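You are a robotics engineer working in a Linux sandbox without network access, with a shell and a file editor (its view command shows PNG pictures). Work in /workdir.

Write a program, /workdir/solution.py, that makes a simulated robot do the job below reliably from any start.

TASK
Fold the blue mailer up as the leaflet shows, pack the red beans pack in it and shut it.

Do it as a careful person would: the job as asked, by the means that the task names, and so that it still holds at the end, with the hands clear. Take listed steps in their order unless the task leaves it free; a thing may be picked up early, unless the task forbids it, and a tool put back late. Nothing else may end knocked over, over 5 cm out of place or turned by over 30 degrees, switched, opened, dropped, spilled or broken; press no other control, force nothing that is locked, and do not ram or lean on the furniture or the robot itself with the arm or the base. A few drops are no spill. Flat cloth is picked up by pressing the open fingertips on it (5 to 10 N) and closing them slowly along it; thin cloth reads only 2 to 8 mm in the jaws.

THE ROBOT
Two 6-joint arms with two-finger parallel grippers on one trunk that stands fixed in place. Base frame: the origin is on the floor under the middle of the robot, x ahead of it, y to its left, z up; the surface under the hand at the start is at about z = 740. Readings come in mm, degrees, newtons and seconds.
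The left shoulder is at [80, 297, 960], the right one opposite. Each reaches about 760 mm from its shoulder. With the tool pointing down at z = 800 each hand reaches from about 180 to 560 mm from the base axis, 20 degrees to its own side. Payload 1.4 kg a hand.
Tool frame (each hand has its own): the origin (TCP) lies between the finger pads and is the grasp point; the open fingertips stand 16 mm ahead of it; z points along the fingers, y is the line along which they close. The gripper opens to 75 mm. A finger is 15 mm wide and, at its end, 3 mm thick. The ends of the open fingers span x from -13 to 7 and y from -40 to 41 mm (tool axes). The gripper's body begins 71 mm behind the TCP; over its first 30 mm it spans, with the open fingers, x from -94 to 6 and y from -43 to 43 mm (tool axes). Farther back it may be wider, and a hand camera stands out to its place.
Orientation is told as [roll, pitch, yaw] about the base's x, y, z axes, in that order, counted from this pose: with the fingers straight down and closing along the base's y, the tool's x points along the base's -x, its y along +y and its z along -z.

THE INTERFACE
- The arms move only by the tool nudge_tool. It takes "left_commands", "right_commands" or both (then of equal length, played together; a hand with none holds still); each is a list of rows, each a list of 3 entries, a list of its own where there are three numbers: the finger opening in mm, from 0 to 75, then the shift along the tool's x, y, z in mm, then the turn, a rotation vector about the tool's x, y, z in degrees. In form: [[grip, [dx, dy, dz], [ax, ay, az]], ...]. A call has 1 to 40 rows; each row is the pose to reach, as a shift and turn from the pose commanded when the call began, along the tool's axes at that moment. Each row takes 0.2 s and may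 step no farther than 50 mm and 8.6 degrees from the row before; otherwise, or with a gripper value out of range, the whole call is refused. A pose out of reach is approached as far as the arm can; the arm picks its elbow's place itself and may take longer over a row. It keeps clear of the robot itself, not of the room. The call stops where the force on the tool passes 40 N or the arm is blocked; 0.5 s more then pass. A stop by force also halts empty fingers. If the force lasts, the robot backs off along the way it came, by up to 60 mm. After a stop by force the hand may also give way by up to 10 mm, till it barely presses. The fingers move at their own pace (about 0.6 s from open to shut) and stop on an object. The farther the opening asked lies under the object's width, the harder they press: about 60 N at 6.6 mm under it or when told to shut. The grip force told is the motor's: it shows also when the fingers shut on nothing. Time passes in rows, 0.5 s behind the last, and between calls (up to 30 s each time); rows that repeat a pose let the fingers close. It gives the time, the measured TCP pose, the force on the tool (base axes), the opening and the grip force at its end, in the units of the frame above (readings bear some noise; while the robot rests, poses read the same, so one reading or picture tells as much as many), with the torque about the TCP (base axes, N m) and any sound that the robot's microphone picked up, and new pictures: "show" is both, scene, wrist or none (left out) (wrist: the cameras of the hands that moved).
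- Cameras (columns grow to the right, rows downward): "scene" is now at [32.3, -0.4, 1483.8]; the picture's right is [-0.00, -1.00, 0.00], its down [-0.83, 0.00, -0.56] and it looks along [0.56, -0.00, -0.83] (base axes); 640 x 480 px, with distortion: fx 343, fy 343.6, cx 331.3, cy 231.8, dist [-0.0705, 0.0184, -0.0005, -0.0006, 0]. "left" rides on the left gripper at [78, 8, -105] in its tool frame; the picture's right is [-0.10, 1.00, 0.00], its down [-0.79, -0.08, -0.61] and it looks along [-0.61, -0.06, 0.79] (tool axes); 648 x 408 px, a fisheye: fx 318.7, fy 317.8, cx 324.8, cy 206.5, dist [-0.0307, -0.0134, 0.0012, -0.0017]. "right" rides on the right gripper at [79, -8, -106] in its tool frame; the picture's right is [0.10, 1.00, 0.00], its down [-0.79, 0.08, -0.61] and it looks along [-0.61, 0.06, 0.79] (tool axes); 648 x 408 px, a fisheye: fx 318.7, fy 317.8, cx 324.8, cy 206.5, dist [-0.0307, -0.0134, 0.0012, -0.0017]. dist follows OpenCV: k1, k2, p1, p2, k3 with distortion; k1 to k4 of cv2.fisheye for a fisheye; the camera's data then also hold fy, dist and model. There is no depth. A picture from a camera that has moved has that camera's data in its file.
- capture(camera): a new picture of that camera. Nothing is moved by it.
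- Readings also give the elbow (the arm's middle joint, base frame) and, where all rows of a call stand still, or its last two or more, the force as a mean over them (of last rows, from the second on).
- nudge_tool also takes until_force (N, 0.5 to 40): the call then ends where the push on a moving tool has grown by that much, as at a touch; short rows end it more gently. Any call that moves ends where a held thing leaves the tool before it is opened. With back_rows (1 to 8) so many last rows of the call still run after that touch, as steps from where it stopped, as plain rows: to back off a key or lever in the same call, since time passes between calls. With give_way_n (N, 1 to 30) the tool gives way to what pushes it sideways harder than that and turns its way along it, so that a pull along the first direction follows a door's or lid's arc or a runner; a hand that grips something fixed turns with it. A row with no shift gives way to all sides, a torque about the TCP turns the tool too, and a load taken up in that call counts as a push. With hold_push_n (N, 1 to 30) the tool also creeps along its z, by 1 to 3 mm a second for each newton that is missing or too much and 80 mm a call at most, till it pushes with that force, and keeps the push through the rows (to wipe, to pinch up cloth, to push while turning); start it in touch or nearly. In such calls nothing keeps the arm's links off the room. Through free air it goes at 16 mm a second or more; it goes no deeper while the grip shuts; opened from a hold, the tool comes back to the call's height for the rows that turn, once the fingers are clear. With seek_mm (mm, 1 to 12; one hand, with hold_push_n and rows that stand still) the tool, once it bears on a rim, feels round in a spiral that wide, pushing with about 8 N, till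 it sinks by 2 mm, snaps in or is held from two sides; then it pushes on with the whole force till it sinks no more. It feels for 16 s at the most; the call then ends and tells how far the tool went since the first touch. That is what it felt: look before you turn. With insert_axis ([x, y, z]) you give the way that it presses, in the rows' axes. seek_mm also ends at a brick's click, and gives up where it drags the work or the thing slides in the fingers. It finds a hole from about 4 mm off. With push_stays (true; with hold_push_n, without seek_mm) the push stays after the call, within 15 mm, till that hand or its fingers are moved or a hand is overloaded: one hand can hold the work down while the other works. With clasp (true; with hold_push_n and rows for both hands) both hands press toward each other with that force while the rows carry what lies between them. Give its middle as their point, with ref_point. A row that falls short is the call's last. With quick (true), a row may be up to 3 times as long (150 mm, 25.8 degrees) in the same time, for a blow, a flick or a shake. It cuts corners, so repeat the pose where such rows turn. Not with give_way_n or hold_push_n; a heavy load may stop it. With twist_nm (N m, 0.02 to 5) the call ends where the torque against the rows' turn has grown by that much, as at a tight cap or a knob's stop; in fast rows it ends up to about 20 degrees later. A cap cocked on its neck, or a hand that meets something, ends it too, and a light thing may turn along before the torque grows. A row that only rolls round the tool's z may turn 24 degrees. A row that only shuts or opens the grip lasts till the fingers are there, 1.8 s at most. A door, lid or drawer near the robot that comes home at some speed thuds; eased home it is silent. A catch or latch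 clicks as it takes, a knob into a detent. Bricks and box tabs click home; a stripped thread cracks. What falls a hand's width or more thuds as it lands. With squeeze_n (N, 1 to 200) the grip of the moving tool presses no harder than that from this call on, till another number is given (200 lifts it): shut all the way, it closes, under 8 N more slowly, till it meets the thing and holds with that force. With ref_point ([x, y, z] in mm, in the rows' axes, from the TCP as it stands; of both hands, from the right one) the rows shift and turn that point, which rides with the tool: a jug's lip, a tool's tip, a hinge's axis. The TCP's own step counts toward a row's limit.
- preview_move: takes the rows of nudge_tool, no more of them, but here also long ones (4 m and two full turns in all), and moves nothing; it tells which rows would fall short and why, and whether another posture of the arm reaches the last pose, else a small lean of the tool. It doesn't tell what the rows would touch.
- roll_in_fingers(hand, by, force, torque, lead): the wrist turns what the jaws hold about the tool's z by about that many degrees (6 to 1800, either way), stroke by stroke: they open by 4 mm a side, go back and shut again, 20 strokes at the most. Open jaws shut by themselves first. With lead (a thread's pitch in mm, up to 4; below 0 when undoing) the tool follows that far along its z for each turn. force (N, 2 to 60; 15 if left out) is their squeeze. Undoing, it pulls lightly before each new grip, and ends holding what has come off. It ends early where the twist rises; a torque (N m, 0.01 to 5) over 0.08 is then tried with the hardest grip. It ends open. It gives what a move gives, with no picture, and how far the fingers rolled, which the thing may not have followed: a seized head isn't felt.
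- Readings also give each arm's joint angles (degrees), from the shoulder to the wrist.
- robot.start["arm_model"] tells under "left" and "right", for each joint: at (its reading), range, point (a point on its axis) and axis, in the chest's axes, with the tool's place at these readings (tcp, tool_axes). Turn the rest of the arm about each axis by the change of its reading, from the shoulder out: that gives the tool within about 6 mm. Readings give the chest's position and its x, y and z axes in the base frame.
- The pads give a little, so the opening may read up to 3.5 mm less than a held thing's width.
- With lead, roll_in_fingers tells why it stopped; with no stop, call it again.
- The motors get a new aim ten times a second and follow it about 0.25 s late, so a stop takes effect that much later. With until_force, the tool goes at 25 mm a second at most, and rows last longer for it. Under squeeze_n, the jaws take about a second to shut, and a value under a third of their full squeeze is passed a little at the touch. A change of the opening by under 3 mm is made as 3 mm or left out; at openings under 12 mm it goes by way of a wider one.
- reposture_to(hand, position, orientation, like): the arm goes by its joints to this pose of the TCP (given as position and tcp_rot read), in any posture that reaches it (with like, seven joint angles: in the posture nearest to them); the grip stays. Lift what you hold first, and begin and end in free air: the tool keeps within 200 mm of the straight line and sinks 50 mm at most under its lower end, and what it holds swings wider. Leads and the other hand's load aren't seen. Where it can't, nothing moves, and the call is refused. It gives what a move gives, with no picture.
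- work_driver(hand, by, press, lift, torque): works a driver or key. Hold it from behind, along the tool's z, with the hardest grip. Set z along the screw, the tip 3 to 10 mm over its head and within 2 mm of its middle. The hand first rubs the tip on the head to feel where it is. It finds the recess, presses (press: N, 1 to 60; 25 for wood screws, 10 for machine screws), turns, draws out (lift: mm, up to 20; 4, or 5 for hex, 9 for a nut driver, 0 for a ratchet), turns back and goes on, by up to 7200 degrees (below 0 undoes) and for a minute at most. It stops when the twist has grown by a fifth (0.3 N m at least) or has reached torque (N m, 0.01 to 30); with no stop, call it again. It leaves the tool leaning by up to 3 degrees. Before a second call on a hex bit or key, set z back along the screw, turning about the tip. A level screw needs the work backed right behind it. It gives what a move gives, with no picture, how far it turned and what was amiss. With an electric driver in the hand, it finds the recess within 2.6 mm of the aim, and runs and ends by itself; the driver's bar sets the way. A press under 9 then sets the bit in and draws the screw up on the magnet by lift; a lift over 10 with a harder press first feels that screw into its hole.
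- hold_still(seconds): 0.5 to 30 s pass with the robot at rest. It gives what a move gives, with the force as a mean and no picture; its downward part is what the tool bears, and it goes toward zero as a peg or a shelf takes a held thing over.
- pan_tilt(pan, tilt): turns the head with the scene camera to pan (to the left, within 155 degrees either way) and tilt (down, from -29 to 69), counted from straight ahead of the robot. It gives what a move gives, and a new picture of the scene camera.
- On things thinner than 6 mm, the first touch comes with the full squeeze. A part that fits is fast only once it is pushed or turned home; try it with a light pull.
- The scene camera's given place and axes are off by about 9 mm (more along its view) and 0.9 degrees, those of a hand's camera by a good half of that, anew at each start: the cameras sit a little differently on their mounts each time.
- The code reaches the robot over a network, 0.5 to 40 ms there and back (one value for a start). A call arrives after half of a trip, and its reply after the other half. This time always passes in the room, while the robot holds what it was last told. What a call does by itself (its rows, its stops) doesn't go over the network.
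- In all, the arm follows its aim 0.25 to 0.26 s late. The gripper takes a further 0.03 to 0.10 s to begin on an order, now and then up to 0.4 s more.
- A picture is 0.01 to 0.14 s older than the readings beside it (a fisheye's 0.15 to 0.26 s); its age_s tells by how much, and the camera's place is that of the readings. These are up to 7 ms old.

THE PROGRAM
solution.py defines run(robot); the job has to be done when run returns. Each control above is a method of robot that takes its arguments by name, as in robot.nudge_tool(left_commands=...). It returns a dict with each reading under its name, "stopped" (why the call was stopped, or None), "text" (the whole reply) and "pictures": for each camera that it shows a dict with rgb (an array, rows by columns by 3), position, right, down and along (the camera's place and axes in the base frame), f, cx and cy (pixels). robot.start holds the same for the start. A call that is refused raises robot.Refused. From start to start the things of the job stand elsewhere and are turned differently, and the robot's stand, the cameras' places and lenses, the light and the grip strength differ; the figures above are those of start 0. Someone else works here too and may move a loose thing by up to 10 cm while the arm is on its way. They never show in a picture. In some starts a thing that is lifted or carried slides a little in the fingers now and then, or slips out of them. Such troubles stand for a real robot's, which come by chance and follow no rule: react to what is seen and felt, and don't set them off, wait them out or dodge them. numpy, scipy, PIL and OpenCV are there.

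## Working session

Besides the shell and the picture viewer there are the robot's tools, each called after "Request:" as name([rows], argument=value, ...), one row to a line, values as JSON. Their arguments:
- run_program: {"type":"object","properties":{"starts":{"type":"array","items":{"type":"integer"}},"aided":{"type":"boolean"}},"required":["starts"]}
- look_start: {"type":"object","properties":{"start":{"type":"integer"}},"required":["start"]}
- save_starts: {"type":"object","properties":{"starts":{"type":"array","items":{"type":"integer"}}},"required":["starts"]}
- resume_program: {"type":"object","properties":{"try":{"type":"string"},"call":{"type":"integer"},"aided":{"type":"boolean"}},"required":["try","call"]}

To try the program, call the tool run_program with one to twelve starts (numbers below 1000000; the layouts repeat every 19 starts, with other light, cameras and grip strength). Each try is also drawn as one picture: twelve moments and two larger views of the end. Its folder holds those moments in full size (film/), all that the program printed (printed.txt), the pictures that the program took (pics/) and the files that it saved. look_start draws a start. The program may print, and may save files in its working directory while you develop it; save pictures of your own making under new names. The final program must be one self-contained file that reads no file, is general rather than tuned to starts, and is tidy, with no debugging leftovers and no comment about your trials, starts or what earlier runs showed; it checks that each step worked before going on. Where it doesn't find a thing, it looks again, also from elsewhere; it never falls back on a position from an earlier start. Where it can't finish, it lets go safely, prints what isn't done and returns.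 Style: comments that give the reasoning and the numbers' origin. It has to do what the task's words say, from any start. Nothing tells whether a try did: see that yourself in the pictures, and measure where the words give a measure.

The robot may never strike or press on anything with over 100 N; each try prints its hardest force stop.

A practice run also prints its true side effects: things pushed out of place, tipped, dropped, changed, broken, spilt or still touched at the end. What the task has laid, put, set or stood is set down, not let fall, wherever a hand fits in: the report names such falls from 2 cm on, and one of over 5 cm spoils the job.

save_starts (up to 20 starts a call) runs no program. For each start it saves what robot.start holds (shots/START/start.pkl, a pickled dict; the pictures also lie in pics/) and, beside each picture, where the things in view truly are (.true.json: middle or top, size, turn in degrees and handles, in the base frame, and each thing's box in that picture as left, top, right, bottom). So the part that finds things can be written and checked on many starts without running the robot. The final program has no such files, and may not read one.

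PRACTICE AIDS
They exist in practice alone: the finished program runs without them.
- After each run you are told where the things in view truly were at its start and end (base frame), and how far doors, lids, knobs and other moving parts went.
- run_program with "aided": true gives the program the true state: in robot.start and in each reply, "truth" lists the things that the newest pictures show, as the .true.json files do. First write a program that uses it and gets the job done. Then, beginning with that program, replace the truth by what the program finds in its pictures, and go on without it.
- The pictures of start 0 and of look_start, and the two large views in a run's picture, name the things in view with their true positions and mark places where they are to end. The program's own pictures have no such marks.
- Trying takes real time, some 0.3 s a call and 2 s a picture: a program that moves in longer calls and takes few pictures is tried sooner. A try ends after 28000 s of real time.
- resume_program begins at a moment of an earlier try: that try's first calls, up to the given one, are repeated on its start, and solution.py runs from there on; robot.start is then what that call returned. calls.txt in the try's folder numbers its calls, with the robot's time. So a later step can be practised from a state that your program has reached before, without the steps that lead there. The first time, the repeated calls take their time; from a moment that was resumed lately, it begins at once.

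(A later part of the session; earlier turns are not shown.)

```bash
cd /workdir/dev && cat src/p5_job.py
```

```text
# ------------------------------------------------------------------------------------------------------------- the job

MIRROR = np.diag([1., -1, 1, 1])
# Where the work is done: between the beam in front of the robot and the limit of its wrists, to about 10 mm.
FLAT_PLACE, BOX_PLACE = lying(332, 54, 0), lying(379, 55, 0)


def posture(p, turn=0, lean=(0, 0)):
    """A left hand's fingertips at p. At turn 0 the jaws close along y and the camera is toward the robot; at 90 they
    close along x and the camera is outward. lean tips the hand's top toward +x and +y."""
    return T(Rotation.from_rotvec((-lean[1], lean[0], 0), degrees=True).as_matrix() @ rz(-turn) @ DOWN, p)


def waypoint(frame, hand, p, turn=0, lean=(0, 0), opening=0, pad=0, force=NO_FORCE, on=EYE):
    """A waypoint from a hand's own coordinates in a frame. With pad 1 or -1, p is the tip of the finger that is
    outward or inward at turn 0. on places the posture within the frame."""
    M = on @ posture(p, turn, lean) @ T(p=(0, -pad * opening / 2, 0))
    return (frame @ (M if hand == 'left' else MIRROR @ M @ MIRROR), opening,
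            frame[:3, :3] @ (np.array(force, float) * (1, SIDE[hand], 1)))


def pressing(way, newtons, above):
    """Come down on a waypoint from above and press there."""
    return [raised(way, z) for z in (above, 15, 6)] + [(way[0], way[1], np.array([0, 0, -f])) for f in (2, newtons)]


# Beside the mailer and clear of it, with the hand's camera on it; then two other points of view, farther out.
HOMES = [((-25, 190, 155), 75, (-12, 10), 75), ((-45, 225, 195), 55, (-18, 18), 75), ((5, 240, 185), 95, (-10, 22), 75)]


class Job:
    """The robot, and what is known of the mailer: its frame and the angles of its creases."""

    def __init__(self, robot):
        self.calibration = Calibration()
        self.arms = Arms(robot, self.calibration)
        self.move = self.arms.move
        self.frame, self.fold = EYE, dict.fromkeys(CREASES, 0.)
        self.way_back = {hand: [] for hand in HANDS}  # how a hand that holds the mailer down came there

    def at(self, hand, *posture_, **details):
        return waypoint(self.frame, hand, *posture_, **details)

    def own(self, hand, force):
        return self.at(hand, NO_FORCE, force=force)[2]

    def check_arrival(self, hand, slack, complaint):
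        """Fingertips that are far from their waypoint have slipped off the card, or are held up by it."""
        if np.linalg.norm(self.arms.lag(hand)) > slack:
            raise Trouble(complaint)

    def hold(self, hand, *posture_, newtons, above):
        return pressing(self.at(hand, *posture_), newtons, above)

    def press_down(self, hand, ways, newtons):
        """Take a hand along waypoints and press at the last one."""
        self.move({hand: ways[:-1] + [(*ways[-1][:2], np.array([0, 0, -f])) for f in (2, newtons)]})
        self.way_back[hand] = ways[::-1]

    def withdraw(self, *hands, **options):
        """Take hands off the mailer and to their places beside it."""
        ways = {hand: self.way_back[hand] or self.lift_off(hand, 100 * self.arms.way(hand)[2].any()) for hand in hands}
        self.move({hand: ways[hand] + self.home(hand) for hand in hands}, **options)
        self.way_back.update({hand: [] for hand in hands})

    def lift_off(self, hand, distance=100):
        """Stop pushing and draw back along the fingers, through the room that they take up already."""
        pose, opening, _ = self.arms.way(hand)
        ways = [(pose @ T(p=(0, 0, -share * distance)), opening, NO_FORCE) for share in (1, .7, .4, 0)]
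        return [ways[-1], next((way for way in ways if self.arms.arm[hand].room(way) > 3), ways[-1])]

    def home(self, hand, view=0):
        x, y, _ = place_of(self.frame)
        return [waypoint(lying(np.clip(x, 320, 400), np.clip(y, 0, 110), 0), hand, *HOMES[view])]

    def aside(self, hand):
        """High up, and out of the head camera's way."""
        return [waypoint(lying(0, 0, 0), hand, (270, 420, 210), 0, (0, 0), 75)]


# ------------------------------------------------------------------------------- getting to know the arms and the blank

# Postures like those of the work, from which a hand's camera sees the blank. The first ones keep well above the table,
# since the hands may then be some centimetres off.
FIRST_VIEWS = [((-50, 170, 140), 45, (-15, 15), 75), ((-40, 130, 120), 0, (10, 15), 75),
               ((10, 220, 120), 0, (5, 38), 75), ((40, 170, 120), 90, (0, 10), 75)]
CLOSE_VIEWS = [((-40, 150, 50), -15, (0, 25), 75), ((-10, 220, 50), 10, (-15, 5), 50),
               ((-20, 130, 70), 90, (-15, 30), 25), ((70, 130, 90), 110, (5, 0), 25)]


def scan(job):
    """Find the flat blank with the head camera, the hands out of its way."""
    calibration = job.calibration
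    job.move({hand: job.aside(hand) for hand in HANDS})
    job.arms.resync()
    for pan, tilt in ((8, 62), (35, 55), (-20, 55), (8, 40)):
        job.arms.call('pan_tilt', pan=pan, tilt=tilt)
        shot, = job.arms.shots()
        rough = find_blank(shot, calibration.camera(shot))
        if rough is not None:
            calibration.places.append(place_of(rough))
            if calibration.add(shot):
                job.frame = calibration.blank()
                return
            calibration.places.pop()
    raise Trouble("the flat mailer isn't to be seen")


def survey(job, views):
    """Look at the blank from several postures of both hands, which tells how the arms and cameras truly stand."""
    calibration = job.calibration
    for _ in range(3):
        earlier = len(calibration.sightings)
        x, y, _ = place_of(job.frame)
        for view in views:
            # A blank that lies far out is seen from as near as the hands come with ease.
            centres = {hand: lying(np.clip(x, 310, 360), s * np.clip(s * y, -140, 90), 0) for hand, s in SIDE.items()}
            job.move({hand: [waypoint(centres[hand], hand, *view)] for hand in HANDS}, rest=2, show='wrist')
            for shot in job.arms.shots():
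                calibration.add(shot)
        before, later = calibration.blank(), len(calibration.sightings)
        job.move({hand: job.lift_off(hand, 40) for hand in HANDS})
        scan(job)
        if (gap(before, job.frame) < (3, 1)).all() and later - earlier >= len(views):
            return
        del calibration.sightings[earlier:later]  # the blank was moved meanwhile
        calibration.solve()
        job.frame = calibration.blank()
    raise Trouble("the hands' cameras don't find the mailer")


# Where a hand may press, and how it leans: one of these is in its reach all the way and clear of the robot's beam.
SLIDE_SPOTS = [(20, 130, 0, 10), (20, 130, -10, 20), (20, 200, -10, 20), (20, 200, -15, 35), (20, 200, -20, 45),
               (85, 125, 0, 10), (85, 125, -10, 25), (85, 125, -15, 40), (175, 120, -10, 25), (175, 120, -20, 40)]


def slide(job, target):
    """Press two fingertips on the flat blank and draw it toward a place. They creep over the card by a fifth of their
    way, so that is kept short and begins a little behind their spots; else they would drop off an edge."""
    move = place_of(target) - place_of(job.frame)
    move[:2] /= max(np.linalg.norm(move[:2]) / 140, 1)
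    move[2] = np.clip((move[2] + 180) % 360 - 180, -40, 40)
    end = lying(*(place_of(job.frame) + move))
    ways = {}
    for hand in HANDS:
        options = []
        for x, y, *lean in SLIDE_SPOTS:
            start, goal = (app(frame, (x, SIDE[hand] * y, CARD)) for frame in (job.frame, end))
            start -= (goal - start) / 10
            first = waypoint(T(p=start), hand, NO_FORCE, 45, lean)
            # The fingers hold the card (friction 0.65) better than the table does (0.35, which the pull overcomes).
            pull = 9 * (.45 * (goal - start) / max(np.linalg.norm(goal - start), 8) - (0, 0, 1))
            option = [(first[0], 0, pull), (T(p=goal - start) @ first[0], 0, pull)]
            least = min(map(job.arms.arm[hand].room, option + [raised(forceless(first), 80)]))
            options.append((min(least, 12, (start[0] - 270) / 2), option))
        ways[hand] = max(options, key=lambda o: o[0])[1]
    job.move({hand: [raised(forceless(w[0]), 80)] for hand, w in ways.items()})
    job.move({hand: pressing(forceless(w[0]), 9, 30) for hand, w in ways.items()})
    job.move(ways, step=14, rest=1)
    for _ in range(2):
        lags = {hand: job.arms.lag(hand) - job.arms.way(hand)[0][:3, 3] + ways[hand][1][0][:3, 3] for hand in HANDS}
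        if max(np.linalg.norm(lag[:2]) for lag in lags.values()) > 4:
            job.move({hand: [(T(p=lag * (1, 1, 0)) @ job.arms.way(hand)[0], 0, ways[hand][1][2])]
                      for hand, lag in lags.items()}, rest=1)
    job.move({hand: [(job.arms.way(hand)[0], 0, w[1][2] * k) for k in (.6, .3, 0)] + job.lift_off(hand, 80)[1:]
              for hand, w in ways.items()})


def bring_blank(job):
    for _ in range(10):
        if (abs(place_of(inv(FLAT_PLACE) @ job.frame)) < (8, 14, 4)).all():
            return
        with minding_mishaps(job):
            slide(job, FLAT_PLACE)
        scan(job)
    raise Trouble("the flat mailer doesn't slide to where both hands reach it")


# ------------------------------------------------------------------------------------------------------------ the pack

GRIP_HEIGHT = 16.  # of the fingertips over the pack's bottom: high enough for the fingers to clear the mailer's walls
PACK_WEIGHT = np.array([0, 0, 2.5])  # 8 oz, by its label


def see_pack(job):
    """Find the pack on the table: with the head camera, else from above with the right hand's."""
    job.move({hand: job.aside(hand) for hand in HANDS})
    for spot in (None, (300, 150), (380, 280), (260, 330), (300, 0)):
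        if spot:
            job.move({'right': [waypoint(lying(0, 0, 0), 'right', (*spot, 230), 0, (0, 10), 75)]}, rest=2)
        shot = job.arms.capture('right' if spot else 'scene')
        found = find_pack(shot, job.calibration.camera(shot))
        if found:
            return found
    raise Trouble("the pack isn't to be seen")


def choose_grip(job, pack, goals, upright):
    """How the right hand takes the pack so that it can also set it down at one of the goals: the pose of the
    fingertips in the pack's frame, and that goal. upright is the weight given to keeping the hand so."""
    arm, options = job.arms.arm['right'], []
    for turn in (0, 180):
        for along in range(-40, 41, 8):
            for across in (0, -6, 6):  # the pads bear a little slant
                grip = posture((np.sign(along) * max(abs(along) - 16, 0) / 2, 0, GRIP_HEIGHT), turn, (along, across))
                for goal in goals:
                    least = min(arm.room((T(p=(0, 0, z)) @ frame @ grip, 0, NO_FORCE))
                                for frame, z in ((pack, 0), (pack, 70), (goal, 0), (goal, 80)))
                    options.append((min(least, 10) - abs(along) * (.08 + upright) - abs(across) / 2, grip, goal))
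    return max(options, key=lambda o: o[0])[1:]


def take_pack(job, pack, size, goals, upright):
    """Grip the pack across its width, after a look from close above. Gives the grip, the goal and the pack's pose."""
    for _ in range(4):
        grip, goal = choose_grip(job, pack, goals, upright)
        way = (pack @ grip, 75, NO_FORCE)
        job.move({'right': [raised(way, 70)]}, rest=2, show='wrist')
        shot, = job.arms.shots()
        before, (pack, size) = pack, find_pack(shot, job.calibration.camera(shot)) or see_pack(job)
        if (pack[:3, 0] @ before[:3, 0]) < 0:
            pack = pack @ T(rz(180))
        if (gap(before, pack) < (10, 6)).all() and np.linalg.norm(job.arms.tips('right')[:2, 3] - way[0][:2, 3]) < 15:
            break
    way = (pack @ grip, 75, NO_FORCE)
    # The pack may have been moved since. A halt just under its top shows gently whether a finger has landed on it.
    job.move({'right': [raised(way, 40), raised(way, size[2] - GRIP_HEIGHT - 10)]}, rest=1)
    if job.arms.lag('right')[2] > -5:
        job.move({'right': [way]}, rest=1)
        if abs(job.arms.jaws('right', 0, 12) - size[1] + 1) < 4:  # a light carton: a few times its weight, no more
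            return grip, goal, pack
    raise Trouble('the fingers missed the pack')


def park_pack(job):
    """Set the pack down behind the right flap's place: clear of the blank and the hands, and easy to take again."""
    goals = [lying(510, -220, turn) for turn in (0, 180)]
    for _ in range(6):
        pack, size = see_pack(job)
        job.arms.resync()
        if any((gap(pack, goal) < (25, 15)).all() for goal in goals):
            return
        with minding_mishaps(job):
            grip, goal, pack = take_pack(job, pack, size, goals, 0)
            # Carried just off the table, so that it can't fall far if it slips.
            carried = [(T(p=(0, 0, 9)) @ frame @ grip, 0, PACK_WEIGHT) for frame in (pack, goal)]
            job.move({'right': carried + [(goal @ grip, 0, NO_FORCE)]}, step=25, rest=1, carrying=True)
            job.arms.jaws('right', 75)
            job.move({'right': [raised(job.arms.way('right'), 80)]})
    raise Trouble("the pack can't be put out of the way")


def load_pack(job):
    """Carry the pack over the side wall and set it down on the mailer's floor."""
    goals = [job.frame @ T(rz(turn), (-3, 0, CARD)) for turn in (90, -90)]
    grip, goal, pack = take_pack(job, *see_pack(job), goals, .25)
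    width = job.arms.opening('right')

    def over(frame, height, x=0, y=0):
        return T(p=job.frame[:3, :3] @ (x, y, height)) @ frame @ grip, 0, PACK_WEIGHT

    def held():
        return abs(job.arms.opening('right') - width) < 4

    # Just off the table till it is beside the mailer, well in front of the lid's wing, and turned only there.
    unturned = T(pack[:3, :3], goal[:3, 3])
    path = [(pack @ grip, 0, NO_FORCE), over(pack, 10), over(unturned, 8, 10, -262), over(unturned, 8, -35, -218),
            over(goal, 8, -30, -205), over(goal, 84, -20, -195), over(goal, 84, -15, -110), over(goal, 82, -5),
            over(goal, 32), over(goal, 4), (goal @ grip, 0, -PACK_WEIGHT / 2)]
    try:
        for leg, step in ((path[1:5], 30), (path[5:8], 35), (path[8:], 20)):
            job.move({'right': leg}, step=step, rest=1, carrying=True)
            if not held():
                raise Trouble('the pack slipped out of the fingers')
        if job.arms.lag('right')[2] < -22:  # more than it may have slid down in the fingers
            raise Trouble('the pack rests on a wall')
    except Trouble:
        if held():  # take it back to the table, by the way that it came
            here = np.argmin([gap(way[0], job.arms.tips('right'))[0] for way in path])
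            job.move({'right': path[here::-1]}, step=25, rest=1, carrying=True)
        raise
    job.arms.jaws('right', width + 8)
    job.move({'right': [(over(goal, z, x)[0], width + 8, NO_FORCE) for z, x in ((42, 0), (82, -7))]})


def pack_inside(job):
    """Whether the head camera shows the pack's red and white top between the mailer's walls."""
    shot, cell = job.arms.capture('scene'), 2.
    xs, ys = np.arange(-WALL_X, WALL_X, cell), np.arange(-WING_Y, WING_Y, cell)
    warm = (shot.blueness < .07) & (shot.red > 60)
    seen = shot.from_above(warm, inv(job.frame) @ job.calibration.camera(shot), CARD + PACK[2], xs, ys)
    top = np.array([(-1, -1), (-1, 1), (1, 1), (1, -1)]) * PACK[:2] / 2
    (_, column, _), share = match_shape(seen, [top], range(75, 106, 5), cell)
    return share > .55 and abs(ys[column]) < WING_Y - PACK[0] / 2 + 8  # farther out, it would lean on a side wall


def prepare(job):
    """Get to know the arms, and bring the blank to where both hands reach all of it."""
    scan(job)
    survey(job, FIRST_VIEWS)
    park_pack(job)
    bring_blank(job)
    survey(job, CLOSE_VIEWS)
```

```bash
cd /workdir/dev && cat src/p1_geometry.py src/p2_vision.py | head -420
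```

```text
"""Fold the blue mailer up from its flat blank, put the red pack in it and shut it.

Lengths are in mm, angles in degrees and forces in N. A pose is a 4 x 4 matrix. The mailer's frame has its origin on
the table under the middle of the floor, x toward the lid and z up. A hand's "own" coordinates are those of that frame
with y counted toward the hand's side, so that one description of a move serves either hand.
"""
import re
from contextlib import contextmanager, suppress
from functools import partial

import cv2
import numpy as np
from scipy.ndimage import map_coordinates
from scipy.optimize import least_squares
from scipy.spatial.transform import Rotation


class Trouble(Exception):
    """A step didn't go as planned."""


# ------------------------------------------------------------------------------------------------------------ geometry

EYE = np.eye(4)
DOWN = np.diag([-1., 1., -1.])  # the tool's axes with the fingers straight down


def cs(a):
    return np.cos(np.radians(a)), np.sin(np.radians(a))


def rx(a):
    c, s = cs(a)
    return np.array([[1, 0, 0], [0, c, -s], [0, s, c]])


def ry(a):
    c, s = cs(a)
    return np.array([[c, 0, s], [0, 1, 0], [-s, 0, c]])


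def rz(a):
    c, s = cs(a)
    return np.array([[c, -s, 0], [s, c, 0], [0, 0, 1]])


def T(R=EYE[:3, :3], p=(0, 0, 0)):
    M = EYE.copy()
    M[:3, :3], M[:3, 3] = R, p
    return M


def inv(M):
    return T(M[:3, :3].T, -M[:3, :3].T @ M[:3, 3])


def app(M, points):
    return np.asarray(points, float) @ M[:3, :3].T + M[:3, 3]


def unit(v):
    return v / (np.linalg.norm(v, axis=-1, keepdims=True) + 1e-9)


def exp6(v):
    """The pose with the shift v[:3] and the rotation vector v[3:]."""
    return T(Rotation.from_rotvec(v[3:], degrees=True).as_matrix(), v[:3])


def log6(M):
    return np.r_[M[:3, 3], Rotation.from_matrix(M[:3, :3]).as_rotvec(degrees=True)]


def gap(A, B):
    """Distance and angle between two poses."""
    v = log6(inv(A) @ B)
    return np.array([np.linalg.norm(v[:3]), np.linalg.norm(v[3:])])


def between(A, B, share):
    return A @ exp6(share * log6(inv(A) @ B))


def lerp(x, xs, ys):
    return float(np.interp(x, xs, ys))


TABLE = 740.  # height of the table top


def lying(x, y, yaw):
    """The pose of a thing that lies on the table."""
    return T(rz(yaw), (x, y, TABLE))


def place_of(M):
    return np.array([M[0, 3], M[1, 3], np.degrees(np.arctan2(M[1, 0], M[0, 0]))])


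# ---------------------------------------------------------------------------------------------------------- kinematics

HANDS = ('left', 'right')
OTHER = {'left': 'right', 'right': 'left'}
SIDE = {'left': 1., 'right': -1.}
# Link lengths and joint ranges, as the robot's arm model gives them. The elbow is kept from being straight (at 14).
SHOULDER = np.array([60., 300., 960.])
NECK, UPPER, FORE, CRANK, WRIST, HAND, OFFSET = 20., 264., 245., 60., 73.9, 166.4, 44.
LOWEST = np.array([-148., -88, 22, -88, 2, -118])
HIGHEST = np.array([173., 118, 175, 88, 178, 118])
TIP = np.array([.5, 0, 16.])  # the middle between the fingertips, in the tool's frame
PALM = np.array([6, 0, -64.])  # the edge of the gripper's body between the fingers


def links(hand, q):
    """The frames of the six joints and of the tool."""
    s = SIDE[hand]
    steps = [T(rz(-s * q[0]), SHOULDER * (1, s, 1)), T(ry(q[1]), (NECK, 0, 0)), T(ry(q[2]), (0, 0, UPPER)),
             T(ry(q[3]), (-CRANK, 0, FORE)), T(rx(-s * (q[4] - 90)), (0, 0, WRIST)), T(rz(-s * q[5])),
             T(p=(OFFSET, 0, HAND))]
    for i in range(1, 7):
        steps[i] = steps[i - 1] @ steps[i]
    return steps


def fk(hand, q):
    return links(hand, q)[-1]


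def ik(hand, tool):
    """The joint angles for a pose of the tool, with the elbow up; where the arm is too short, it is overstretched."""
    s = SIDE[hand]
    wrist = app(tool, (-OFFSET, 0, -HAND)) - SHOULDER * (1, s, 1)
    yaw = np.degrees(np.arctan2(wrist[1], wrist[0]))
    wrist, axes = rz(-yaw) @ wrist, rz(-yaw) @ tool[:3, :3]
    swing = s * np.degrees(np.arcsin(np.clip(axes[1, 2], -1, 1)))
    pitch = np.degrees(np.arctan2(axes[0, 2], axes[2, 2])) % 360
    u, v = wrist[0] - NECK - WRIST * cs(pitch)[1], wrist[2] - WRIST * cs(pitch)[0]
    fore = np.hypot(FORE, CRANK)
    cosine = (u * u + v * v - UPPER ** 2 - fore ** 2) / (2 * UPPER * fore)
    bend = np.arccos(max(cosine, -1)) if cosine < 1 else -np.arccosh(cosine)
    q2 = np.degrees(np.arctan2(u, v) - np.arctan2(fore * np.sin(bend), UPPER + fore * cosine))
    q3 = np.degrees(bend + np.arctan2(CRANK, FORE))
    roll = (ry(pitch) @ rx(-s * swing)).T @ axes
    return np.array([-s * yaw, q2, q3, pitch - q2 - q3, 90 + swing,
                     -s * np.degrees(np.arctan2(roll[1, 0], roll[0, 0]))])


def torques(hand, q, point, force):
    """The joint torques (N m) that make a force at a point of the tool."""
    frames, s = links(hand, q), SIDE[hand]
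    p = app(frames[-1], point)
    return np.array([sign * np.cross(M[:3, axis], p - M[:3, 3]) @ force / 1000
                     for M, axis, sign in zip(frames, (2, 1, 1, 1, 0, 2), (-s, 1, 1, 1, -s, -s))])


def tool_pose(reading, hand):
    turn = Rotation.from_euler('xyz', reading[hand + '_tcp_rot'], degrees=True).as_matrix()
    return T(turn @ DOWN, reading[hand + '_position'])


# ---------------------------------------------------------------------------------------------------------- the mailer

CARD = 2.8  # thickness; the creases turn about the card's middle plane
MID = CARD / 2
# Creases of the blank, measured in pictures from above.
WALL_X, LID_X, TUCK_X = 54.1, 116.9, 221.
EAR_Y, WING_Y, OUTER_Y, TOP_Y, INNER_Y, END_Y = 94.8, 86.8, 98.2, 161.2, 168.1, 228.5


def blank_panels():
    """name: (parent, side of the parent that it hangs on, place of the crease, outline in the flat blank)"""
    def whole(half):
        return half + [(x, -y) for x, y in half[::-1]]

    ear = [(57.5, EAR_Y), (114.2, EAR_Y), (112.9, 119.7), (98.7, 144.4), (61.3, 144.4)]
    panels = {
        'floor': (None, None, None, whole([(-WALL_X, OUTER_Y), (WALL_X, OUTER_Y)])),
        'front': ('floor', '-x', -WALL_X,
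                  whole([(-WALL_X, EAR_Y), (-116.7, EAR_Y), (-116.7, 11), (-113, 9.5), (-108, 5)])),
        'back': ('floor', '+x', WALL_X, whole([(WALL_X, EAR_Y), (LID_X, EAR_Y)])),
        'lid': ('back', '+x', LID_X, whole([(LID_X, WING_Y), (TUCK_X, WING_Y)])),
        'tuck': ('lid', '+x', TUCK_X, whole([(TUCK_X, 82), (258, 81.8), (267.5, 78.7), (274.2, 71.7), (277.5, 62)]))}
    for hand, s in SIDE.items():
        for name, parent, y, outline in (
                ('front ear', 'front', EAR_Y, [(-x, y) for x, y in ear]),
                ('back ear', 'back', EAR_Y, ear),
                ('wing', 'lid', WING_Y, [(119.5, WING_Y), (123.7, 101.8), (130.9, 113.2), (141.7, 124.5),
                                         (163.5, 140.2), (195.5, 140.3), (214.6, WING_Y)]),
                ('outer', 'floor', OUTER_Y, [(-55, OUTER_Y), (-55, TOP_Y), (55, TOP_Y), (55, OUTER_Y)]),
                ('top', hand + ' outer', TOP_Y, [(-52, TOP_Y), (-51, INNER_Y), (51, INNER_Y), (52, TOP_Y)]),
                ('inner', hand + ' top', INNER_Y, [(-51, INNER_Y), (-47.9, END_Y), (47.9, END_Y), (51, INNER_Y)])):
            panels[hand + ' ' + name] = (parent, '+y' if s > 0 else '-y', s * y, [(a, s * b) for a, b in outline])
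    return panels


PANELS = blank_panels()


def about_crease(side, where, angle):
    """A turn about a crease of the flat blank that raises the card on that side of it."""
    a = angle if side[0] == '+' else -angle
    R, p = (ry(-a), np.array([where, 0, MID])) if side[1] == 'x' else (rx(a), np.array([0, where, MID]))
    return T(R, p - R @ p)


def tilted(angle):
    """The floor's pose when it is turned up about the back wall's crease."""
    return about_crease('-x', WALL_X, angle)


def panel_frames(fold):
    """For each panel the pose that takes it from the flat blank to its place. fold gives the creases' angles by their
    panels' names; the floor's is its tilt, and the back wall's counts from the table."""
    frames = {'floor': tilted(fold.get('floor', 0))}
    for name, (parent, side, where, _) in list(PANELS.items())[1:]:
        frames[name] = (EYE if name == 'back' else frames[parent]) @ about_crease(side, where, fold.get(name, 0))
    return frames


# -------------------------------------------------------------------------------------------------------------- vision

def blank_map(cell=.25):
    """The flat blank as an image that holds each panel's number, -1 beside it. Gives a function that reads it."""
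    corner, image = np.array([-125., -235.]), np.full((int(410 / cell), int(470 / cell)), -1, np.int8)
    for i, (*_, outline) in enumerate(PANELS.values()):
        cv2.fillPoly(image, [np.round((outline - corner) / cell).astype(np.int32)[:, ::-1].copy()], i)

    def panel_at(x, y):
        return image[np.clip((x - corner[0]) / cell + .5, 0, image.shape[0] - 1).astype(int),
                     np.clip((y - corner[1]) / cell + .5, 0, image.shape[1] - 1).astype(int)]
    return panel_at


panel_at = blank_map()


def edge_samples(spacing=5.):
    """Points along every panel's border in the flat blank: their panel, place and outward direction."""
    rows = []
    for i, (*_, outline) in enumerate(PANELS.values()):
        corners = np.array(outline, float)
        for a, b in zip(corners, np.roll(corners, -1, 0)):
            out = unit(b - a)[::-1] * (1, -1)
            out *= -1 if panel_at(*(a + b) / 2 + out) == i else 1
            count = int((np.linalg.norm(b - a) - 2) / spacing + .5)
            rows += [(i, *(a + (b - a) * (k + .5) / count), MID, *out, 0) for k in range(count)]
    rows = np.array(rows)
    return rows[:, 0].astype(int), rows[:, 1:4], rows[:, 4:]


EDGE_PANEL, EDGE_POINT, EDGE_OUT = edge_samples()
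EDGE_CUT = panel_at(*(EDGE_POINT + EDGE_OUT).T[:2]) < 0  # the others are creases
FACE_POINT = np.array([(x, y, MID) for x in np.arange(-112., 275, 12) for y in np.arange(-222., 223, 12)
                       if panel_at(x, y) >= 0])
FACE_PANEL = panel_at(*FACE_POINT.T[:2]).astype(int)


def stacked_frames(fold):
    return np.array(list(panel_frames(fold).values()))


def folded(frames, panels, points):
    """Where points of the flat blank come to lie."""
    return np.einsum('nij,nj->ni', frames[panels, :3, :3], points) + frames[panels, :3, 3]


def card_hit(frames, origin, directions):
    """For each panel and ray, how far the ray goes till it meets the panel (inf where it passes by)."""
    start = np.einsum('pij,pi->pj', frames[:, :3, :3], origin - frames[:, :3, 3])[..., None]
    d = frames[:, :3, :3].transpose(0, 2, 1) @ directions.T
    t = (MID - start[:, 2]) / (d[:, 2] + 1e-9)
    met = panel_at(start[:, 0] + t * d[:, 0], start[:, 1] + t * d[:, 1]) == np.arange(len(frames))[:, None]
    return np.where(met & (t > 0), t, np.inf)


class Lens:
    """A camera as it stood for a picture: its optics, and its place as told."""

    def __init__(self, camera, picture, reading):
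        self.camera = camera
        self.focal, self.centre = np.array([picture['f'], picture['fy']]), np.array([picture['cx'], picture['cy']])
        self.dist, self.fisheye = np.array(picture['dist'], float), picture['model'] == 'fisheye'
        u, _, v = np.linalg.svd(np.c_[picture['right'], picture['down'], picture['along']])
        self.told = T(u @ v, picture['position'])
        if camera in HANDS:
            tool = tool_pose(reading, camera)
            self.joints, self.mount = ik(camera, tool), inv(tool) @ self.told
            self.opening = reading[camera + '_opening']

    def project(self, points):
        """Pixels of points that are given in the camera's frame."""
        k, xy = self.dist, points[..., :2]
        if self.fisheye:
            r = np.linalg.norm(xy, axis=-1, keepdims=True) + 1e-9
            t = np.arctan2(r, points[..., 2:])
            t2 = np.minimum(t * t, 2.2)
            xy = xy * t / r * (1 + t2 * (k[0] + t2 * (k[1] + t2 * (k[2] + t2 * k[3]))))
        else:
            xy = xy / np.maximum(points[..., 2:], 1.)
            r2 = np.minimum((xy * xy).sum(-1, keepdims=True), 3.)
            skew = k[[3, 2]]
            xy = xy * (1 + r2 * (k[0] + r2 * (k[1] + r2 * k[4])) + 2 * (xy @ skew)[..., None]) + r2 * skew
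        return self.centre + self.focal * xy


class Shot(Lens):
    """A picture, as the colour images that the searches run on."""

    def __init__(self, camera, picture, reading):
        super().__init__(camera, picture, reading)
        self.lens = Lens(camera, picture, reading)  # all that is worth keeping of it; the images are large
        self.rgb = cv2.GaussianBlur(picture['rgb'].astype(np.float32), (0, 0), .7)
        self.red, _, blue = cv2.split(self.rgb)
        self.cool = blue - self.red  # high on the card, low on wood
        self.blueness = self.cool / (blue + self.red + 25)  # the same, whatever the light
        # Blue speaks for the card and light things against it; the black hands may hide it, so they count for nothing.
        self.card = np.clip((self.blueness - .1) / .12, 0, 1)
        self.light = ((self.blueness < .07) & (self.red > 80)).astype(np.float32)
        # A cut edge is a thin brown line in the blue. Wider gaps than the card is thick are something else.
        self.slack = 4 if camera in HANDS else 2  # pixels by which a model's edge may miss and still count
        smooth = cv2.GaussianBlur(self.blueness, (0, 0), self.slack / 4)
        closed = cv2.morphologyEx(smooth, cv2.MORPH_CLOSE, np.ones((2 * self.slack + 3,) * 2, np.uint8))
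        self.line = (closed - smooth) * (closed > .2)
        self.near_line = cv2.dilate(np.clip(self.line / .05 - 1, 0, 1), np.ones((self.slack + 1,) * 2, np.uint8))

    @staticmethod
    def read(image, pixels):
        return map_coordinates(image, [pixels[..., 1], pixels[..., 0]], order=1, cval=0.)

    def from_above(self, image, camera, height, xs, ys):
        """An image resampled on a level grid in the base frame."""
        x, y = np.meshgrid(xs, ys, indexing='ij')
        pixels = self.project(app(inv(camera), np.stack([x, y, 0 * x + height], -1))).astype(np.float32)
        return cv2.remap(image.astype(np.float32), pixels[..., 0], pixels[..., 1], cv2.INTER_LINEAR)

    def find_outline(self, pixels, normals, reach):
        """Search along the normals for steps from the card to something light. Gives the offsets and which hold."""
        steps = np.arange(-reach - 3, reach + 3.1, .5)
        line = pixels[:, None] + steps[:, None] * normals[:, None]
        blueness, cool, red = (self.read(image, line) for image in (self.blueness, self.cool, self.red))
        # The black fingers aren't blue either, but they are as dark in red as the card is.
        fits = (blueness[:, :-12] > .15) & (blueness[:, 12:] < .07) & (red[:, 12:] > np.maximum(red[:, :-12] + 35, 80))
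        drop = (cool[:, 4:-8] - cool[:, 8:-4]) * fits
        return peaks(drop, cool[:, 5:-7] - cool[:, 7:-5], steps[6:-6], 10)

    def find_cut(self, pixels, normals, reach):
        """The same for cut edges that are seen against the card."""
        steps = np.arange(-reach - 1, reach + 1.1, .5)
        line = self.read(self.line, pixels[:, None] + steps[:, None] * normals[:, None])
        return peaks(line, line, steps, .07)

    def outline_marks(self, pixels, normals):
        """For each point of a supposed outline, how far the picture speaks for it and how far against."""
        inner, outer = pixels - self.slack * normals, pixels + self.slack * normals
        return (self.read(self.card, inner) * self.read(self.light, outer),
                self.read(self.light, inner) + self.read(self.card, outer))


def peaks(strength, sharp, steps, least):
    """For each row the offset of its strongest (and of equal ones the nearest) peak, and whether it is strong."""
    best = np.argmax(strength * (1 - .3 * abs(steps) / steps[-1]), 1)
    near = np.clip(best[:, None] + np.arange(-4, 5), 0, len(steps) - 1)
    weight = np.maximum(np.take_along_axis(sharp, near, 1), 0) ** 2 + 1e-9
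    return (weight * steps[near]).sum(1) / weight.sum(1), strength[np.arange(len(best)), best] > least


def edge_points(shot, camera, frames, inner=False):
    """The edge samples that a camera (pose in the mailer's frame) sees on the mailer's outline, and with inner also
    the cut edges that it sees against the card: their panels, places in the flat blank, pixels, outward normals in
    the picture, and whether they are on the outline."""
    M, eye = frames[EDGE_PANEL], camera[:3, 3]
    out, face = np.einsum('nij,nj->ni', M[:, :3, :3], EDGE_OUT), M[:, :3, 2]
    middle = folded(frames, EDGE_PANEL, EDGE_POINT)
    distance = np.linalg.norm(eye - middle, axis=1)
    sight, along = unit(eye - middle), np.cross(out, face)
    facing, away = (sight * out).sum(1), unit(np.cross(sight, along))
    away *= np.sign((away * out).sum(1))[:, None]
    # The blue ends at the outer face's edge; where the dark cut shows there, it ends about in the middle of that.
    lift = np.sign((away * face).sum(1)) * np.where(EDGE_CUT & (facing > 0), 0, MID)
    points = middle + lift[:, None] * face
    usable = abs((sight * along).sum(1)) < .95
    outline = usable.copy()
    for beside in (1., 4., 4 + 3.5 * distance[:, None] / shot.focal[0]):  # the last: room for some pixels of table
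        outline[outline] = np.isinf(card_hit(frames, eye, unit(middle + beside * away - eye)[outline])).all(0)
    keep = usable & EDGE_CUT & ~outline & (facing > .3) & inner
    keep[keep] = (card_hit(frames, eye, -sight[keep]) > distance[keep] - 4).all(0)
    keep |= outline
    pixels, ahead, outside = shot.project(app(inv(camera), [points[keep] + d for d in (0, along[keep], away[keep])]))
    normals = unit(ahead - pixels)[:, ::-1] * (1, -1)
    normals *= np.sign(((outside - pixels) * normals).sum(1))[:, None]
    return EDGE_PANEL[keep], EDGE_POINT[keep] + lift[keep, None] * (0, 0, 1), pixels, normals, outline[keep]


def robust_step(misfit, size, scale, prior, gone=0.):
    """One reweighted Gauss-Newton step from zero for misfit(x), whose outliers beyond scale count little. The prior
    (an information matrix) holds it near where it began, which is gone behind."""
    e = misfit(np.zeros(size))
    J = np.stack([(misfit(.01 * d) - e) / .01 for d in np.eye(size)], 1)
    weight = 1 / (1 + (e / scale) ** 2)
    information = J.T @ (J * weight[:, None])
    return -np.linalg.solve(information + prior, J.T @ (weight * e) + (prior * gone).sum(1)), information, e


def aim_camera(shot, camera, span):
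    """Turn a camera (pose in the flat blank's frame) by up to span degrees till the outline lies on the picture's."""
    card, table = (cv2.GaussianBlur(image, (0, 0), 3) for image in (shot.card, shot.light))
    turns = np.arange(-span, span + .1)
    grid = np.stack(np.meshgrid(turns, turns), -1).reshape(-1, 2)
    shifts = np.radians(grid[:, None]) * shot.focal
    _, points, _, normals, _ = edge_points(shot, camera, stacked_frames({}))
    found = []
    for roll in turns[::2]:
        rolled = camera @ T(rz(roll))
        pixels = shot.project(app(inv(rolled), points[::2])) + shifts
        score = (shot.read(card, pixels - 6 * normals[::2]) * shot.read(table, pixels + 6 * normals[::2])).sum(1)
        u, v = grid[score.argmax()]
        found.append((score.max(), rolled @ exp6(np.array([0, 0, 0, v, -u, 0]))))
    return max(found, key=lambda f: f[0])[1]
```

```bash
cd /workdir/dev && cat src/p2b_fit.py src/p3_pack.py
```

```text
# ------------------------------------------------------------------------------------------- seeing the folded mailer
# A view is a shot with its camera's pose in the base frame. A fold gives the angle of each crease by its panel's name.

CREASES = list(PANELS)
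LIMITS = {'floor': 40, 'lid': 92, 'outer': 92}  # these creases don't stay farther bent


def agreement(views, frame, fold):
    """How well the mailer in this state explains the pictures."""
    frames, total = stacked_frames(fold), 0.
    faces = folded(frames, FACE_PANEL, FACE_POINT)
    for shot, camera in views:
        camera = inv(frame) @ camera
        _, _, pixels, normals, outline = edge_points(shot, camera, frames, True)
        good, bad = shot.outline_marks(pixels[outline], normals[outline])
        cuts = shot.read(shot.near_line, pixels[~outline]) - .3 * shot.read(shot.card, pixels[~outline])
        missing = shot.read(shot.light, shot.project(app(inv(camera), faces)))
        total += .6 * (good - bad).sum() + cuts.sum() - .5 * missing.sum()
    return total


def search_place(view, frame, fold, span, turn):
    """The frame, up to span and turn away, at which the mailer's outline fits a picture of the head camera best."""
    (shot, camera), frames = view, stacked_frames(fold)
    panels, points, _, normals, _ = edge_points(shot, inv(frame) @ camera, frames)
    points, normals = folded(frames, panels, points)[::3], normals[::3]
    steps = np.arange(-span, span + 1, 5.)
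    shifts = np.stack(np.meshgrid(steps, steps, [0]), -1).reshape(-1, 1, 3)
    found = []
    for yaw in np.arange(-turn, turn + 1, 2.5):
        turned = frame @ T(rz(yaw))
        pixels = shot.project(app(inv(camera), app(turned, points) + shifts))
        good, bad = shot.outline_marks(pixels, normals @ rz(yaw)[:2, :2])
        score = (good - bad / 2).sum(1)
        found.append((score.max(), T(p=shifts[score.argmax(), 0]) @ turned))
    return max(found, key=lambda f: f[0])[1]


def locked_sides(fold):
    """The sides whose flap is rolled in over the ears."""
    return [hand for hand in HANDS if fold[hand + ' top'] > 45]


def telling_creases(fold):
    """The creases that pictures can tell. A side's narrow top isn't told from its inner wall, and once the side is
    locked it hides that wall and the ears."""
    hidden = [f'{hand} {part}' for hand in locked_sides(fold) for part in ('inner', 'front ear', 'back ear')]
    return [name for name in CREASES if name not in hidden and not name.endswith('top')]


def refine(views, frame, fold, free):
    """Fit the mailer's place and the free creases to the pictures' nearest edges. The cameras may give a little."""
    count = 3 + len(free)
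    sizes = np.concatenate([np.full(3, 30.), np.full(len(free), 6.)]
                           + [np.repeat((.7, .25) if shot.camera in HANDS else (1.5, .1), 3) for shot, _ in views])

    def state(x):
        placed = frame @ T(rz(x[2]), (x[0], x[1], 0))
        angles = {**fold, **{name: fold[name] + change for name, change in zip(free, x[3:])}}
        return placed, angles, [inv(placed) @ c @ exp6(v) for (_, c), v in zip(views, x[count:].reshape(-1, 6))]

    def misfit(step):
        _, angles, cameras = state(x + step)
        frames, errors = stacked_frames(angles), []
        for camera, (shot, panels, points, pixels, normals) in zip(cameras, pairs):
            seen = shot.project(app(inv(camera), folded(frames, panels, points)))
            errors.append(((seen - pixels) * normals).sum(1) / shot.slack * 2)
        return np.concatenate(errors)

    x = np.zeros(len(sizes))
    for reach in (2., 1.5, 1., .75):
        _, angles, cameras = state(x)
        pairs = []
        for (shot, _), camera in zip(views, cameras):
            panels, points, pixels, normals, outline = edge_points(shot, camera, stacked_frames(angles), True)
            offsets, found = np.where(outline, *(search(pixels, normals, reach * shot.slack)
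                                                 for search in (shot.find_outline, shot.find_cut)))
            pixels = pixels + offsets[:, None] * normals
            pairs.append((shot, *(a[found > 0] for a in (panels, points, pixels, normals))))
        for _ in range(2):
            x += robust_step(misfit, len(x), reach / 2, np.diag(4 / sizes ** 2), x)[0]
    return state(x)[:2]


def doubt(views, frame, fold):
    """The share of the mailer's outline that the pictures speak against."""
    good, bad = 0., 20.
    for shot, camera in views:
        _, _, pixels, normals, _ = edge_points(shot, inv(frame) @ camera, stacked_frames(fold))
        good, bad = np.add((good, bad), np.sum(shot.outline_marks(pixels, normals), 1))
    return bad / (good + bad)


def fit_mailer(views, frame, folds, loose):
    """The mailer's frame and fold, from the pictures and from folds that it may be in. Each of the loose creases is
    tried through its whole swing. The first view is the head camera's."""
    found = []
    for fold in folds:
        free = [name for name in telling_creases(fold) if name != 'floor' or name in loose]
        place = search_place(views[0], frame, fold, 110, 25)
        place, fold = refine(views, search_place(views[0], place, fold, 10, 5), fold, free)
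        for hand in locked_sides(fold):  # where the tabs aren't home, the side springs open
            sprung = [{**fold, hand + ' outer': a, hand + ' top': 25, hand + ' inner': 87} for a in range(0, 71, 7)]
            fold = max([fold] + sprung, key=partial(agreement, views, place))
        for name in (name for name in loose if name in free):
            angles = fold[name] + np.arange(-140, 141, 4.)
            angles = angles[(angles > -30) & (angles <= LIMITS.get(name.split()[-1], 115))]
            # A small charge for each degree keeps a crease that is out of sight where it is supposed to be.
            scores = [agreement(views, place, {**fold, name: a}) - .1 * abs(a - fold[name]) for a in angles]
            fold[name] = angles[np.argmax(scores)]
        place, fold = refine(views, place, fold, free)
        found.append((agreement(views, place, fold), place, fold))
    return max(found, key=lambda f: f[0])[1:]


PACK = np.array([145., 56., 36.])  # length, width, height


def red_outlines(shot):
    """For each red patch the pixels along its rim that border on something light, and its area."""
    red, green, blue = cv2.split(shot.rgb)
    redness = red + blue - 2 * green  # nil or less on wood and on white
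    pink = (np.median(green) > 235) & (red > 235) & (green < 222) & (redness > -25)  # red in an overexposed picture
    mask = (((redness > 15) | pink) & (red > blue + 25)).astype(np.uint8)
    mask = cv2.morphologyEx(mask, cv2.MORPH_CLOSE, np.ones((5, 5), np.uint8))
    dark = cv2.dilate((shot.rgb.max(2) < 60).astype(np.uint8) & (1 - mask), np.ones((7, 7), np.uint8))
    for contour in cv2.findContours(mask, cv2.RETR_EXTERNAL, cv2.CHAIN_APPROX_NONE)[0]:
        hull = cv2.convexHull(contour)  # the white label may break through the red rim
        if cv2.contourArea(hull) > 300:
            rim = np.array([p for p in contour[:, 0] if cv2.pointPolygonTest(hull, p.astype(float), True) < 1.5
                            and not dark[p[1], p[0]]], float)
            if len(rim) > 40:
                yield rim[::len(rim) // 80 + 1], cv2.contourArea(hull)


def find_pack(shot, camera):
    """The pose of the pack on the table (x along it) and its size as it lies, or None."""
    def misfit(place, size, rim):
        corners = np.array([(x, y, z) for x in (-.5, .5) for y in (-.5, .5) for z in (0, 1)]) * size
        pixels = shot.project(app(inv(camera) @ lying(*place), corners))
        hull = pixels[cv2.convexHull(pixels.astype(np.float32), returnPoints=False)[:, 0]]
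        out = unit(np.roll(hull, -1, 0) - hull)[:, ::-1] * (1, -1)
        return ((rim[:, None] - hull) * out).sum(2).max(1) + .2, cv2.contourArea(hull.astype(np.float32))

    found = []
    xs, ys = np.arange(100, 800, 4.), np.arange(-550, 450, 4.)
    grid = np.stack(np.meshgrid(xs, ys, TABLE + 20), -1).reshape(-1, 3)
    seen = shot.project(app(inv(camera), grid))
    for rim, area in red_outlines(shot):
        x, y, _ = grid[np.linalg.norm(seen - (rim.min(0) + rim.max(0)) / 2, axis=1).argmin()]
        for size in (PACK, PACK[[0, 2, 1]]):  # flat, or on its narrow side after a fall
            for yaw in (0, 45, 90, 135):
                fit = least_squares(lambda p: misfit(p, size, rim)[0], (x, y, yaw), loss='soft_l1', max_nfev=25)
                e, expected = misfit(fit.x, size, rim)
                if .7 < area / expected < 1.2 and 100 < fit.x[0] < 800 and abs(fit.x[1]) < 550:
                    cost = abs(e).mean() + abs(np.log(area / expected)) + .3 * (size[2] > size[1])
                    found.append((cost, lying(*fit.x), size))
    best = min(found, key=lambda f: f[0], default=(np.inf,))
    return best[1:] if best[0] < 2.5 else None
```

```bash
cd /workdir/dev && cat src/p4_arms.py; ls; ls ../tries 2>/dev/null | tail -20; ls ..
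```

```text
# ---------------------------------------------------------------------------------------------------------------- arms
# The joints are soft: a hand pushes with a force if it is commanded as far beyond its place as that force bends them.
# So a waypoint is a pose of the fingertips' middle, an opening and the force that the hand is to push with there.

STIFFNESS = np.array([80., 80, 80, 10, 10, 10])  # N m a radian, from how far the joints give under a known push
FRICTION = np.array([.22, .7, .6, .42, .42, .38])  # degrees that each joint stays behind its command, as read
NO_FORCE = np.zeros(3)


class Arm:
    def __init__(self, hand, reading, calibration):
        self.hand, self.calibration = hand, calibration
        self.command = tool_pose(reading, hand)  # what the robot counts its rows from
        self.command_known = True
        self.direction = np.zeros(6)  # the way each joint last moved, which tells how its friction holds it
        self.contact = TIP  # the point of the tool where forces act
        self.way = (self.tips(reading), min(reading[hand + '_opening'], 75.), NO_FORCE)

    def tips(self, reading):
        """Where the fingertips truly are."""
        return self.calibration.tool(self.hand, ik(self.hand, tool_pose(reading, self.hand))) @ T(p=TIP)

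    def joints(self, tips):
        return ik(self.hand, T(p=-self.calibration.shoulders[self.hand]) @ tips @ T(p=-TIP))

    def bent(self, way):
        """The joint commands that make a waypoint's pose and force, but for friction."""
        q = self.joints(way[0])
        bend = np.degrees(torques(self.hand, q, self.contact, way[2]) / STIFFNESS)
        return q - self.calibration.joints[self.hand] + bend

    def margins(self, way):
        """Degrees left to each joint's limits, as commanded and as it comes to stand."""
        q = np.array([self.bent(way), self.joints(way[0])])
        return np.minimum(q - LOWEST, HIGHEST - q).min(0)

    def room(self, way):
        return self.margins(way).min()

    def within_reach(self, way):
        """A waypoint, turned about the fingertips by as little as keeps the joints off their limits."""
        def turned(v):
            return way[0] @ exp6(np.r_[0, 0, 0, v]), *way[1:]

        if self.room(way) >= 2:
            return way
        turn = least_squares(lambda v: np.r_[v / 10, np.minimum(self.margins(turned(v)) - 2, 0)], np.zeros(3)).x
        if np.linalg.norm(turn) > 15 or self.room(turned(turn)) < 1:
            raise Trouble(f"the {self.hand} hand can't reach")
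        return turned(turn)

    def step_to(self, way):
        """The tool pose to command for the next waypoint."""
        self.direction = np.clip(self.direction + (self.joints(way[0]) - self.joints(self.way[0])) / .15, -1, 1)
        self.way = way
        return fk(self.hand, self.bent(way) + FRICTION * self.direction)


def blend(a, b, share):
    return between(a[0], b[0], share), a[1] + (b[1] - a[1]) * share, a[2] + (b[2] - a[2]) * share


def raised(way, height):
    return T(p=(0, 0, height)) @ way[0], way[1], way[2]


def forceless(way):
    return way[0], way[1], NO_FORCE


def opened(way, opening):
    return way[0], opening, way[2]


class Arms:
    """Both arms, moved by waypoints."""

    ROW = np.array([49., 8.4])  # the longest step of a row

    def __init__(self, robot, calibration):
        self.robot, self.reading, self.clicks = robot, robot.start, 0
        self.arm = {hand: Arm(hand, self.reading, calibration) for hand in HANDS}

    def call(self, name, **arguments):
        try:
            reply = getattr(self.robot, name)(**arguments)
        except self.robot.Refused as refusal:
            raise Trouble(f'{name} was refused: {refusal}')
        self.reading = {**self.reading, 'stopped': None, 'pictures': {}, **reply}
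        self.clicks += str(reply.get('heard')).count('click')
        return self.reading

    def shots(self):
        """The pictures that came with the last reply."""
        return [Shot(camera, picture, self.reading) for camera, picture in self.reading['pictures'].items()]

    def capture(self, camera):
        return Shot(camera, self.call('capture', camera=camera)['pictures'][camera], self.reading)

    def wait(self, seconds):
        self.call('hold_still', seconds=seconds)

    def way(self, hand):
        return self.arm[hand].way

    def tips(self, hand):
        return self.arm[hand].tips(self.reading)

    def lag(self, hand):
        """From the fingertips to their waypoint."""
        return (self.way(hand)[0] - self.tips(hand))[:3, 3]

    def opening(self, hand):
        return self.reading[hand + '_opening']

    def jaws(self, hand, opening, squeeze=200):
        """Open or shut a hand where it is, and wait for the fingers. Gives the opening that they come to."""
        self.move({hand: [opened(self.way(hand), opening)]}, rest=2 if squeeze == 200 else 5, squeeze_n=squeeze)
        return self.opening(hand)

    def resync(self):
        """After a stop the robot counts from a pose that it doesn't tell. Name one anew, in free air."""
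        for hand, arm in self.arm.items():
            if not arm.command_known:
                turn = Rotation.from_matrix(arm.command[:3, :3] @ DOWN).as_euler('xyz', degrees=True)
                self.call('reposture_to', hand=hand, position=arm.command[:3, 3].tolist(), orientation=turn.tolist())
                arm.command_known = True

    def move(self, ways, step=35., rest=0, carrying=False, **options):
        """Take the hands through their lists of waypoints, in step, and stay for rest rows at the last ones."""
        longest = max(map(len, ways.values()))
        ways = {hand: [self.way(hand)] + w + w[-1:] * (longest - len(w)) for hand, w in ways.items()}
        path = []
        for i in range(longest):
            # At most step mm, 7 degrees and 4 N a row, so that the soft joints keep up.
            count = int(max(max(*gap(w[i][0], w[i + 1][0]) / (step, 7), np.linalg.norm(w[i + 1][2] - w[i][2]) / 4)
                            for w in ways.values())) + 1
            path += [{hand: self.arm[hand].within_reach(blend(w[i], w[i + 1], k / count)) for hand, w in ways.items()}
                     for k in range(1, count + 1)]
        rows = [{hand: (self.arm[hand].step_to(way), way[1]) for hand, way in point.items()} for point in path]
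        try:
            self.play(rows + rows[-1:] * rest, carrying, options)
        except Trouble:
            for hand, arm in self.arm.items():  # go on from where the hands are; jaws that grip stay shut
                arm.way = (self.tips(hand), self.opening(hand) * (self.reading[hand + '_finger_force'] < 3), NO_FORCE)
            raise

    def play(self, rows, carrying, options):
        """Send rows, each a tool pose and an opening by hand, in as few calls as will do."""
        for _ in range(20):
            path = [{hand: (self.arm[hand].command, None) for hand in rows[0]}]
            for row in rows:
                last = path[-1]
                count = int(max((gap(last[hand][0], row[hand][0]) / self.ROW).max() for hand in row)) + 1
                path += [{hand: (between(last[hand][0], pose, k / count), opening)
                          for hand, (pose, opening) in row.items()} for k in range(1, count + 1)]
            rows = path[41:]
            why = self.send(path[:41], {k: v for k, v in options.items() if k != 'show' or not rows})
            if why:
                held = {hand: (arm.command, arm.way[1]) for hand, arm in self.arm.items()}
                for hand, arm in self.arm.items():
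                    arm.command, arm.command_known = tool_pose(self.reading, hand), False
                if carrying or 'left the tool' not in why:
                    raise Trouble(why)
                # Card that gives way between the jaws counts as lost. Go on; the steps check their grips themselves.
                rows = [{**held, **row} for row in path[max(int(re.search(r'row (\d+)', why)[1]), 1):]]
            if not rows:
                return
        raise Trouble('the move is stopped again and again')

    def send(self, path, options):
        """One call, for the rows that follow the present commands in path. Gives why it was stopped, if it was."""
        for hand, (start, _) in path[0].items():
            steps = [log6(inv(start) @ row[hand][0]) for row in path[1:]]
            options[hand + '_commands'] = [[min(float(row[hand][1]), 75.), v[:3].tolist(), v[3:].tolist()]
                                           for row, v in zip(path[1:], steps)]
        reply = self.call('nudge_tool', **options)
        for hand, (pose, _) in path[-1].items():
            self.arm[hand].command = pose
        short = re.search(r'\(row (\d+): [^)]*short by ([\d.]+)', reply['text'])
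        if short and not reply['stopped']:  # that row was the last, and the commands stay about as far as it got
            for hand in path[0]:
                asked, before = (path[int(short[1]) - k][hand][0] for k in (0, 1))
                self.arm[hand].command = between(asked, before, min(float(short[2]) / (gap(asked, before)[0] + .1), 1))
                self.arm[hand].command_known = False
            raise Trouble('a row fell short')
        return reply['stopped']


aid.py
all0.png
all1.png
avg.npy
base0.py
bot.py
bot2.py
bot3.py
box.py
c1.txt
c2.txt
cal18.pkl
cal2.py
caldata.pkl
cals.pkl
cals.py
capfit.py
caps.pkl
caps.py
chk.py
chk2.py
chk3.py
chkp.py
chkw.py
clr.py
dry.py
dry2.py
dry3.py
e1.py
e10.py
e11.py
e12.py
e13.py
e14.py
e15.py
e16.py
e17.py
e18.py
e19.py
e2.py
e20.py
e21.py
e22.py
e23.py
e24.py
e25.py
e26.py
e27.py
e28.py
e3.py
e4.py
e5.py
e6.py
e7.py
e8.py
e9.py
ed.py
eopt.py
felt.py
fitlib.py
g.pkl
geo.py
handpic.py
hooks.py
hopt.py
kin.py
lags.py
lay.py
lays.txt
leaf.png
lg.py
lk.py
mk.py
mk.sh
mk2.py
mkset.py
new.py
ops.py
ops2.py
ops3.py
ops4.py
ops4_ok.py
opt.py
over.py
p.sh
pics.py
plan.py
poses.py
q217.py
recal.py
set.pkl
sm.sh
src
src_bak_079
src_bak_081
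src_bak_082
src_bak_086
src_bak_091
st.py
t.py
t1.py
t10.py
t11.py
t2.py
t3.py
t4.py
t5.py
t6.py
t7.py
t8.py
t9.py
touch.py
tr.sh
two.py
util.py
v.png
vis.py
x0.py
x1.py
x2.py
x217.py
x219.py
x3.py
x4.py
x5.py
xl.py
__pycache__
dev
pics
runs
shots
solution.py
start0
```

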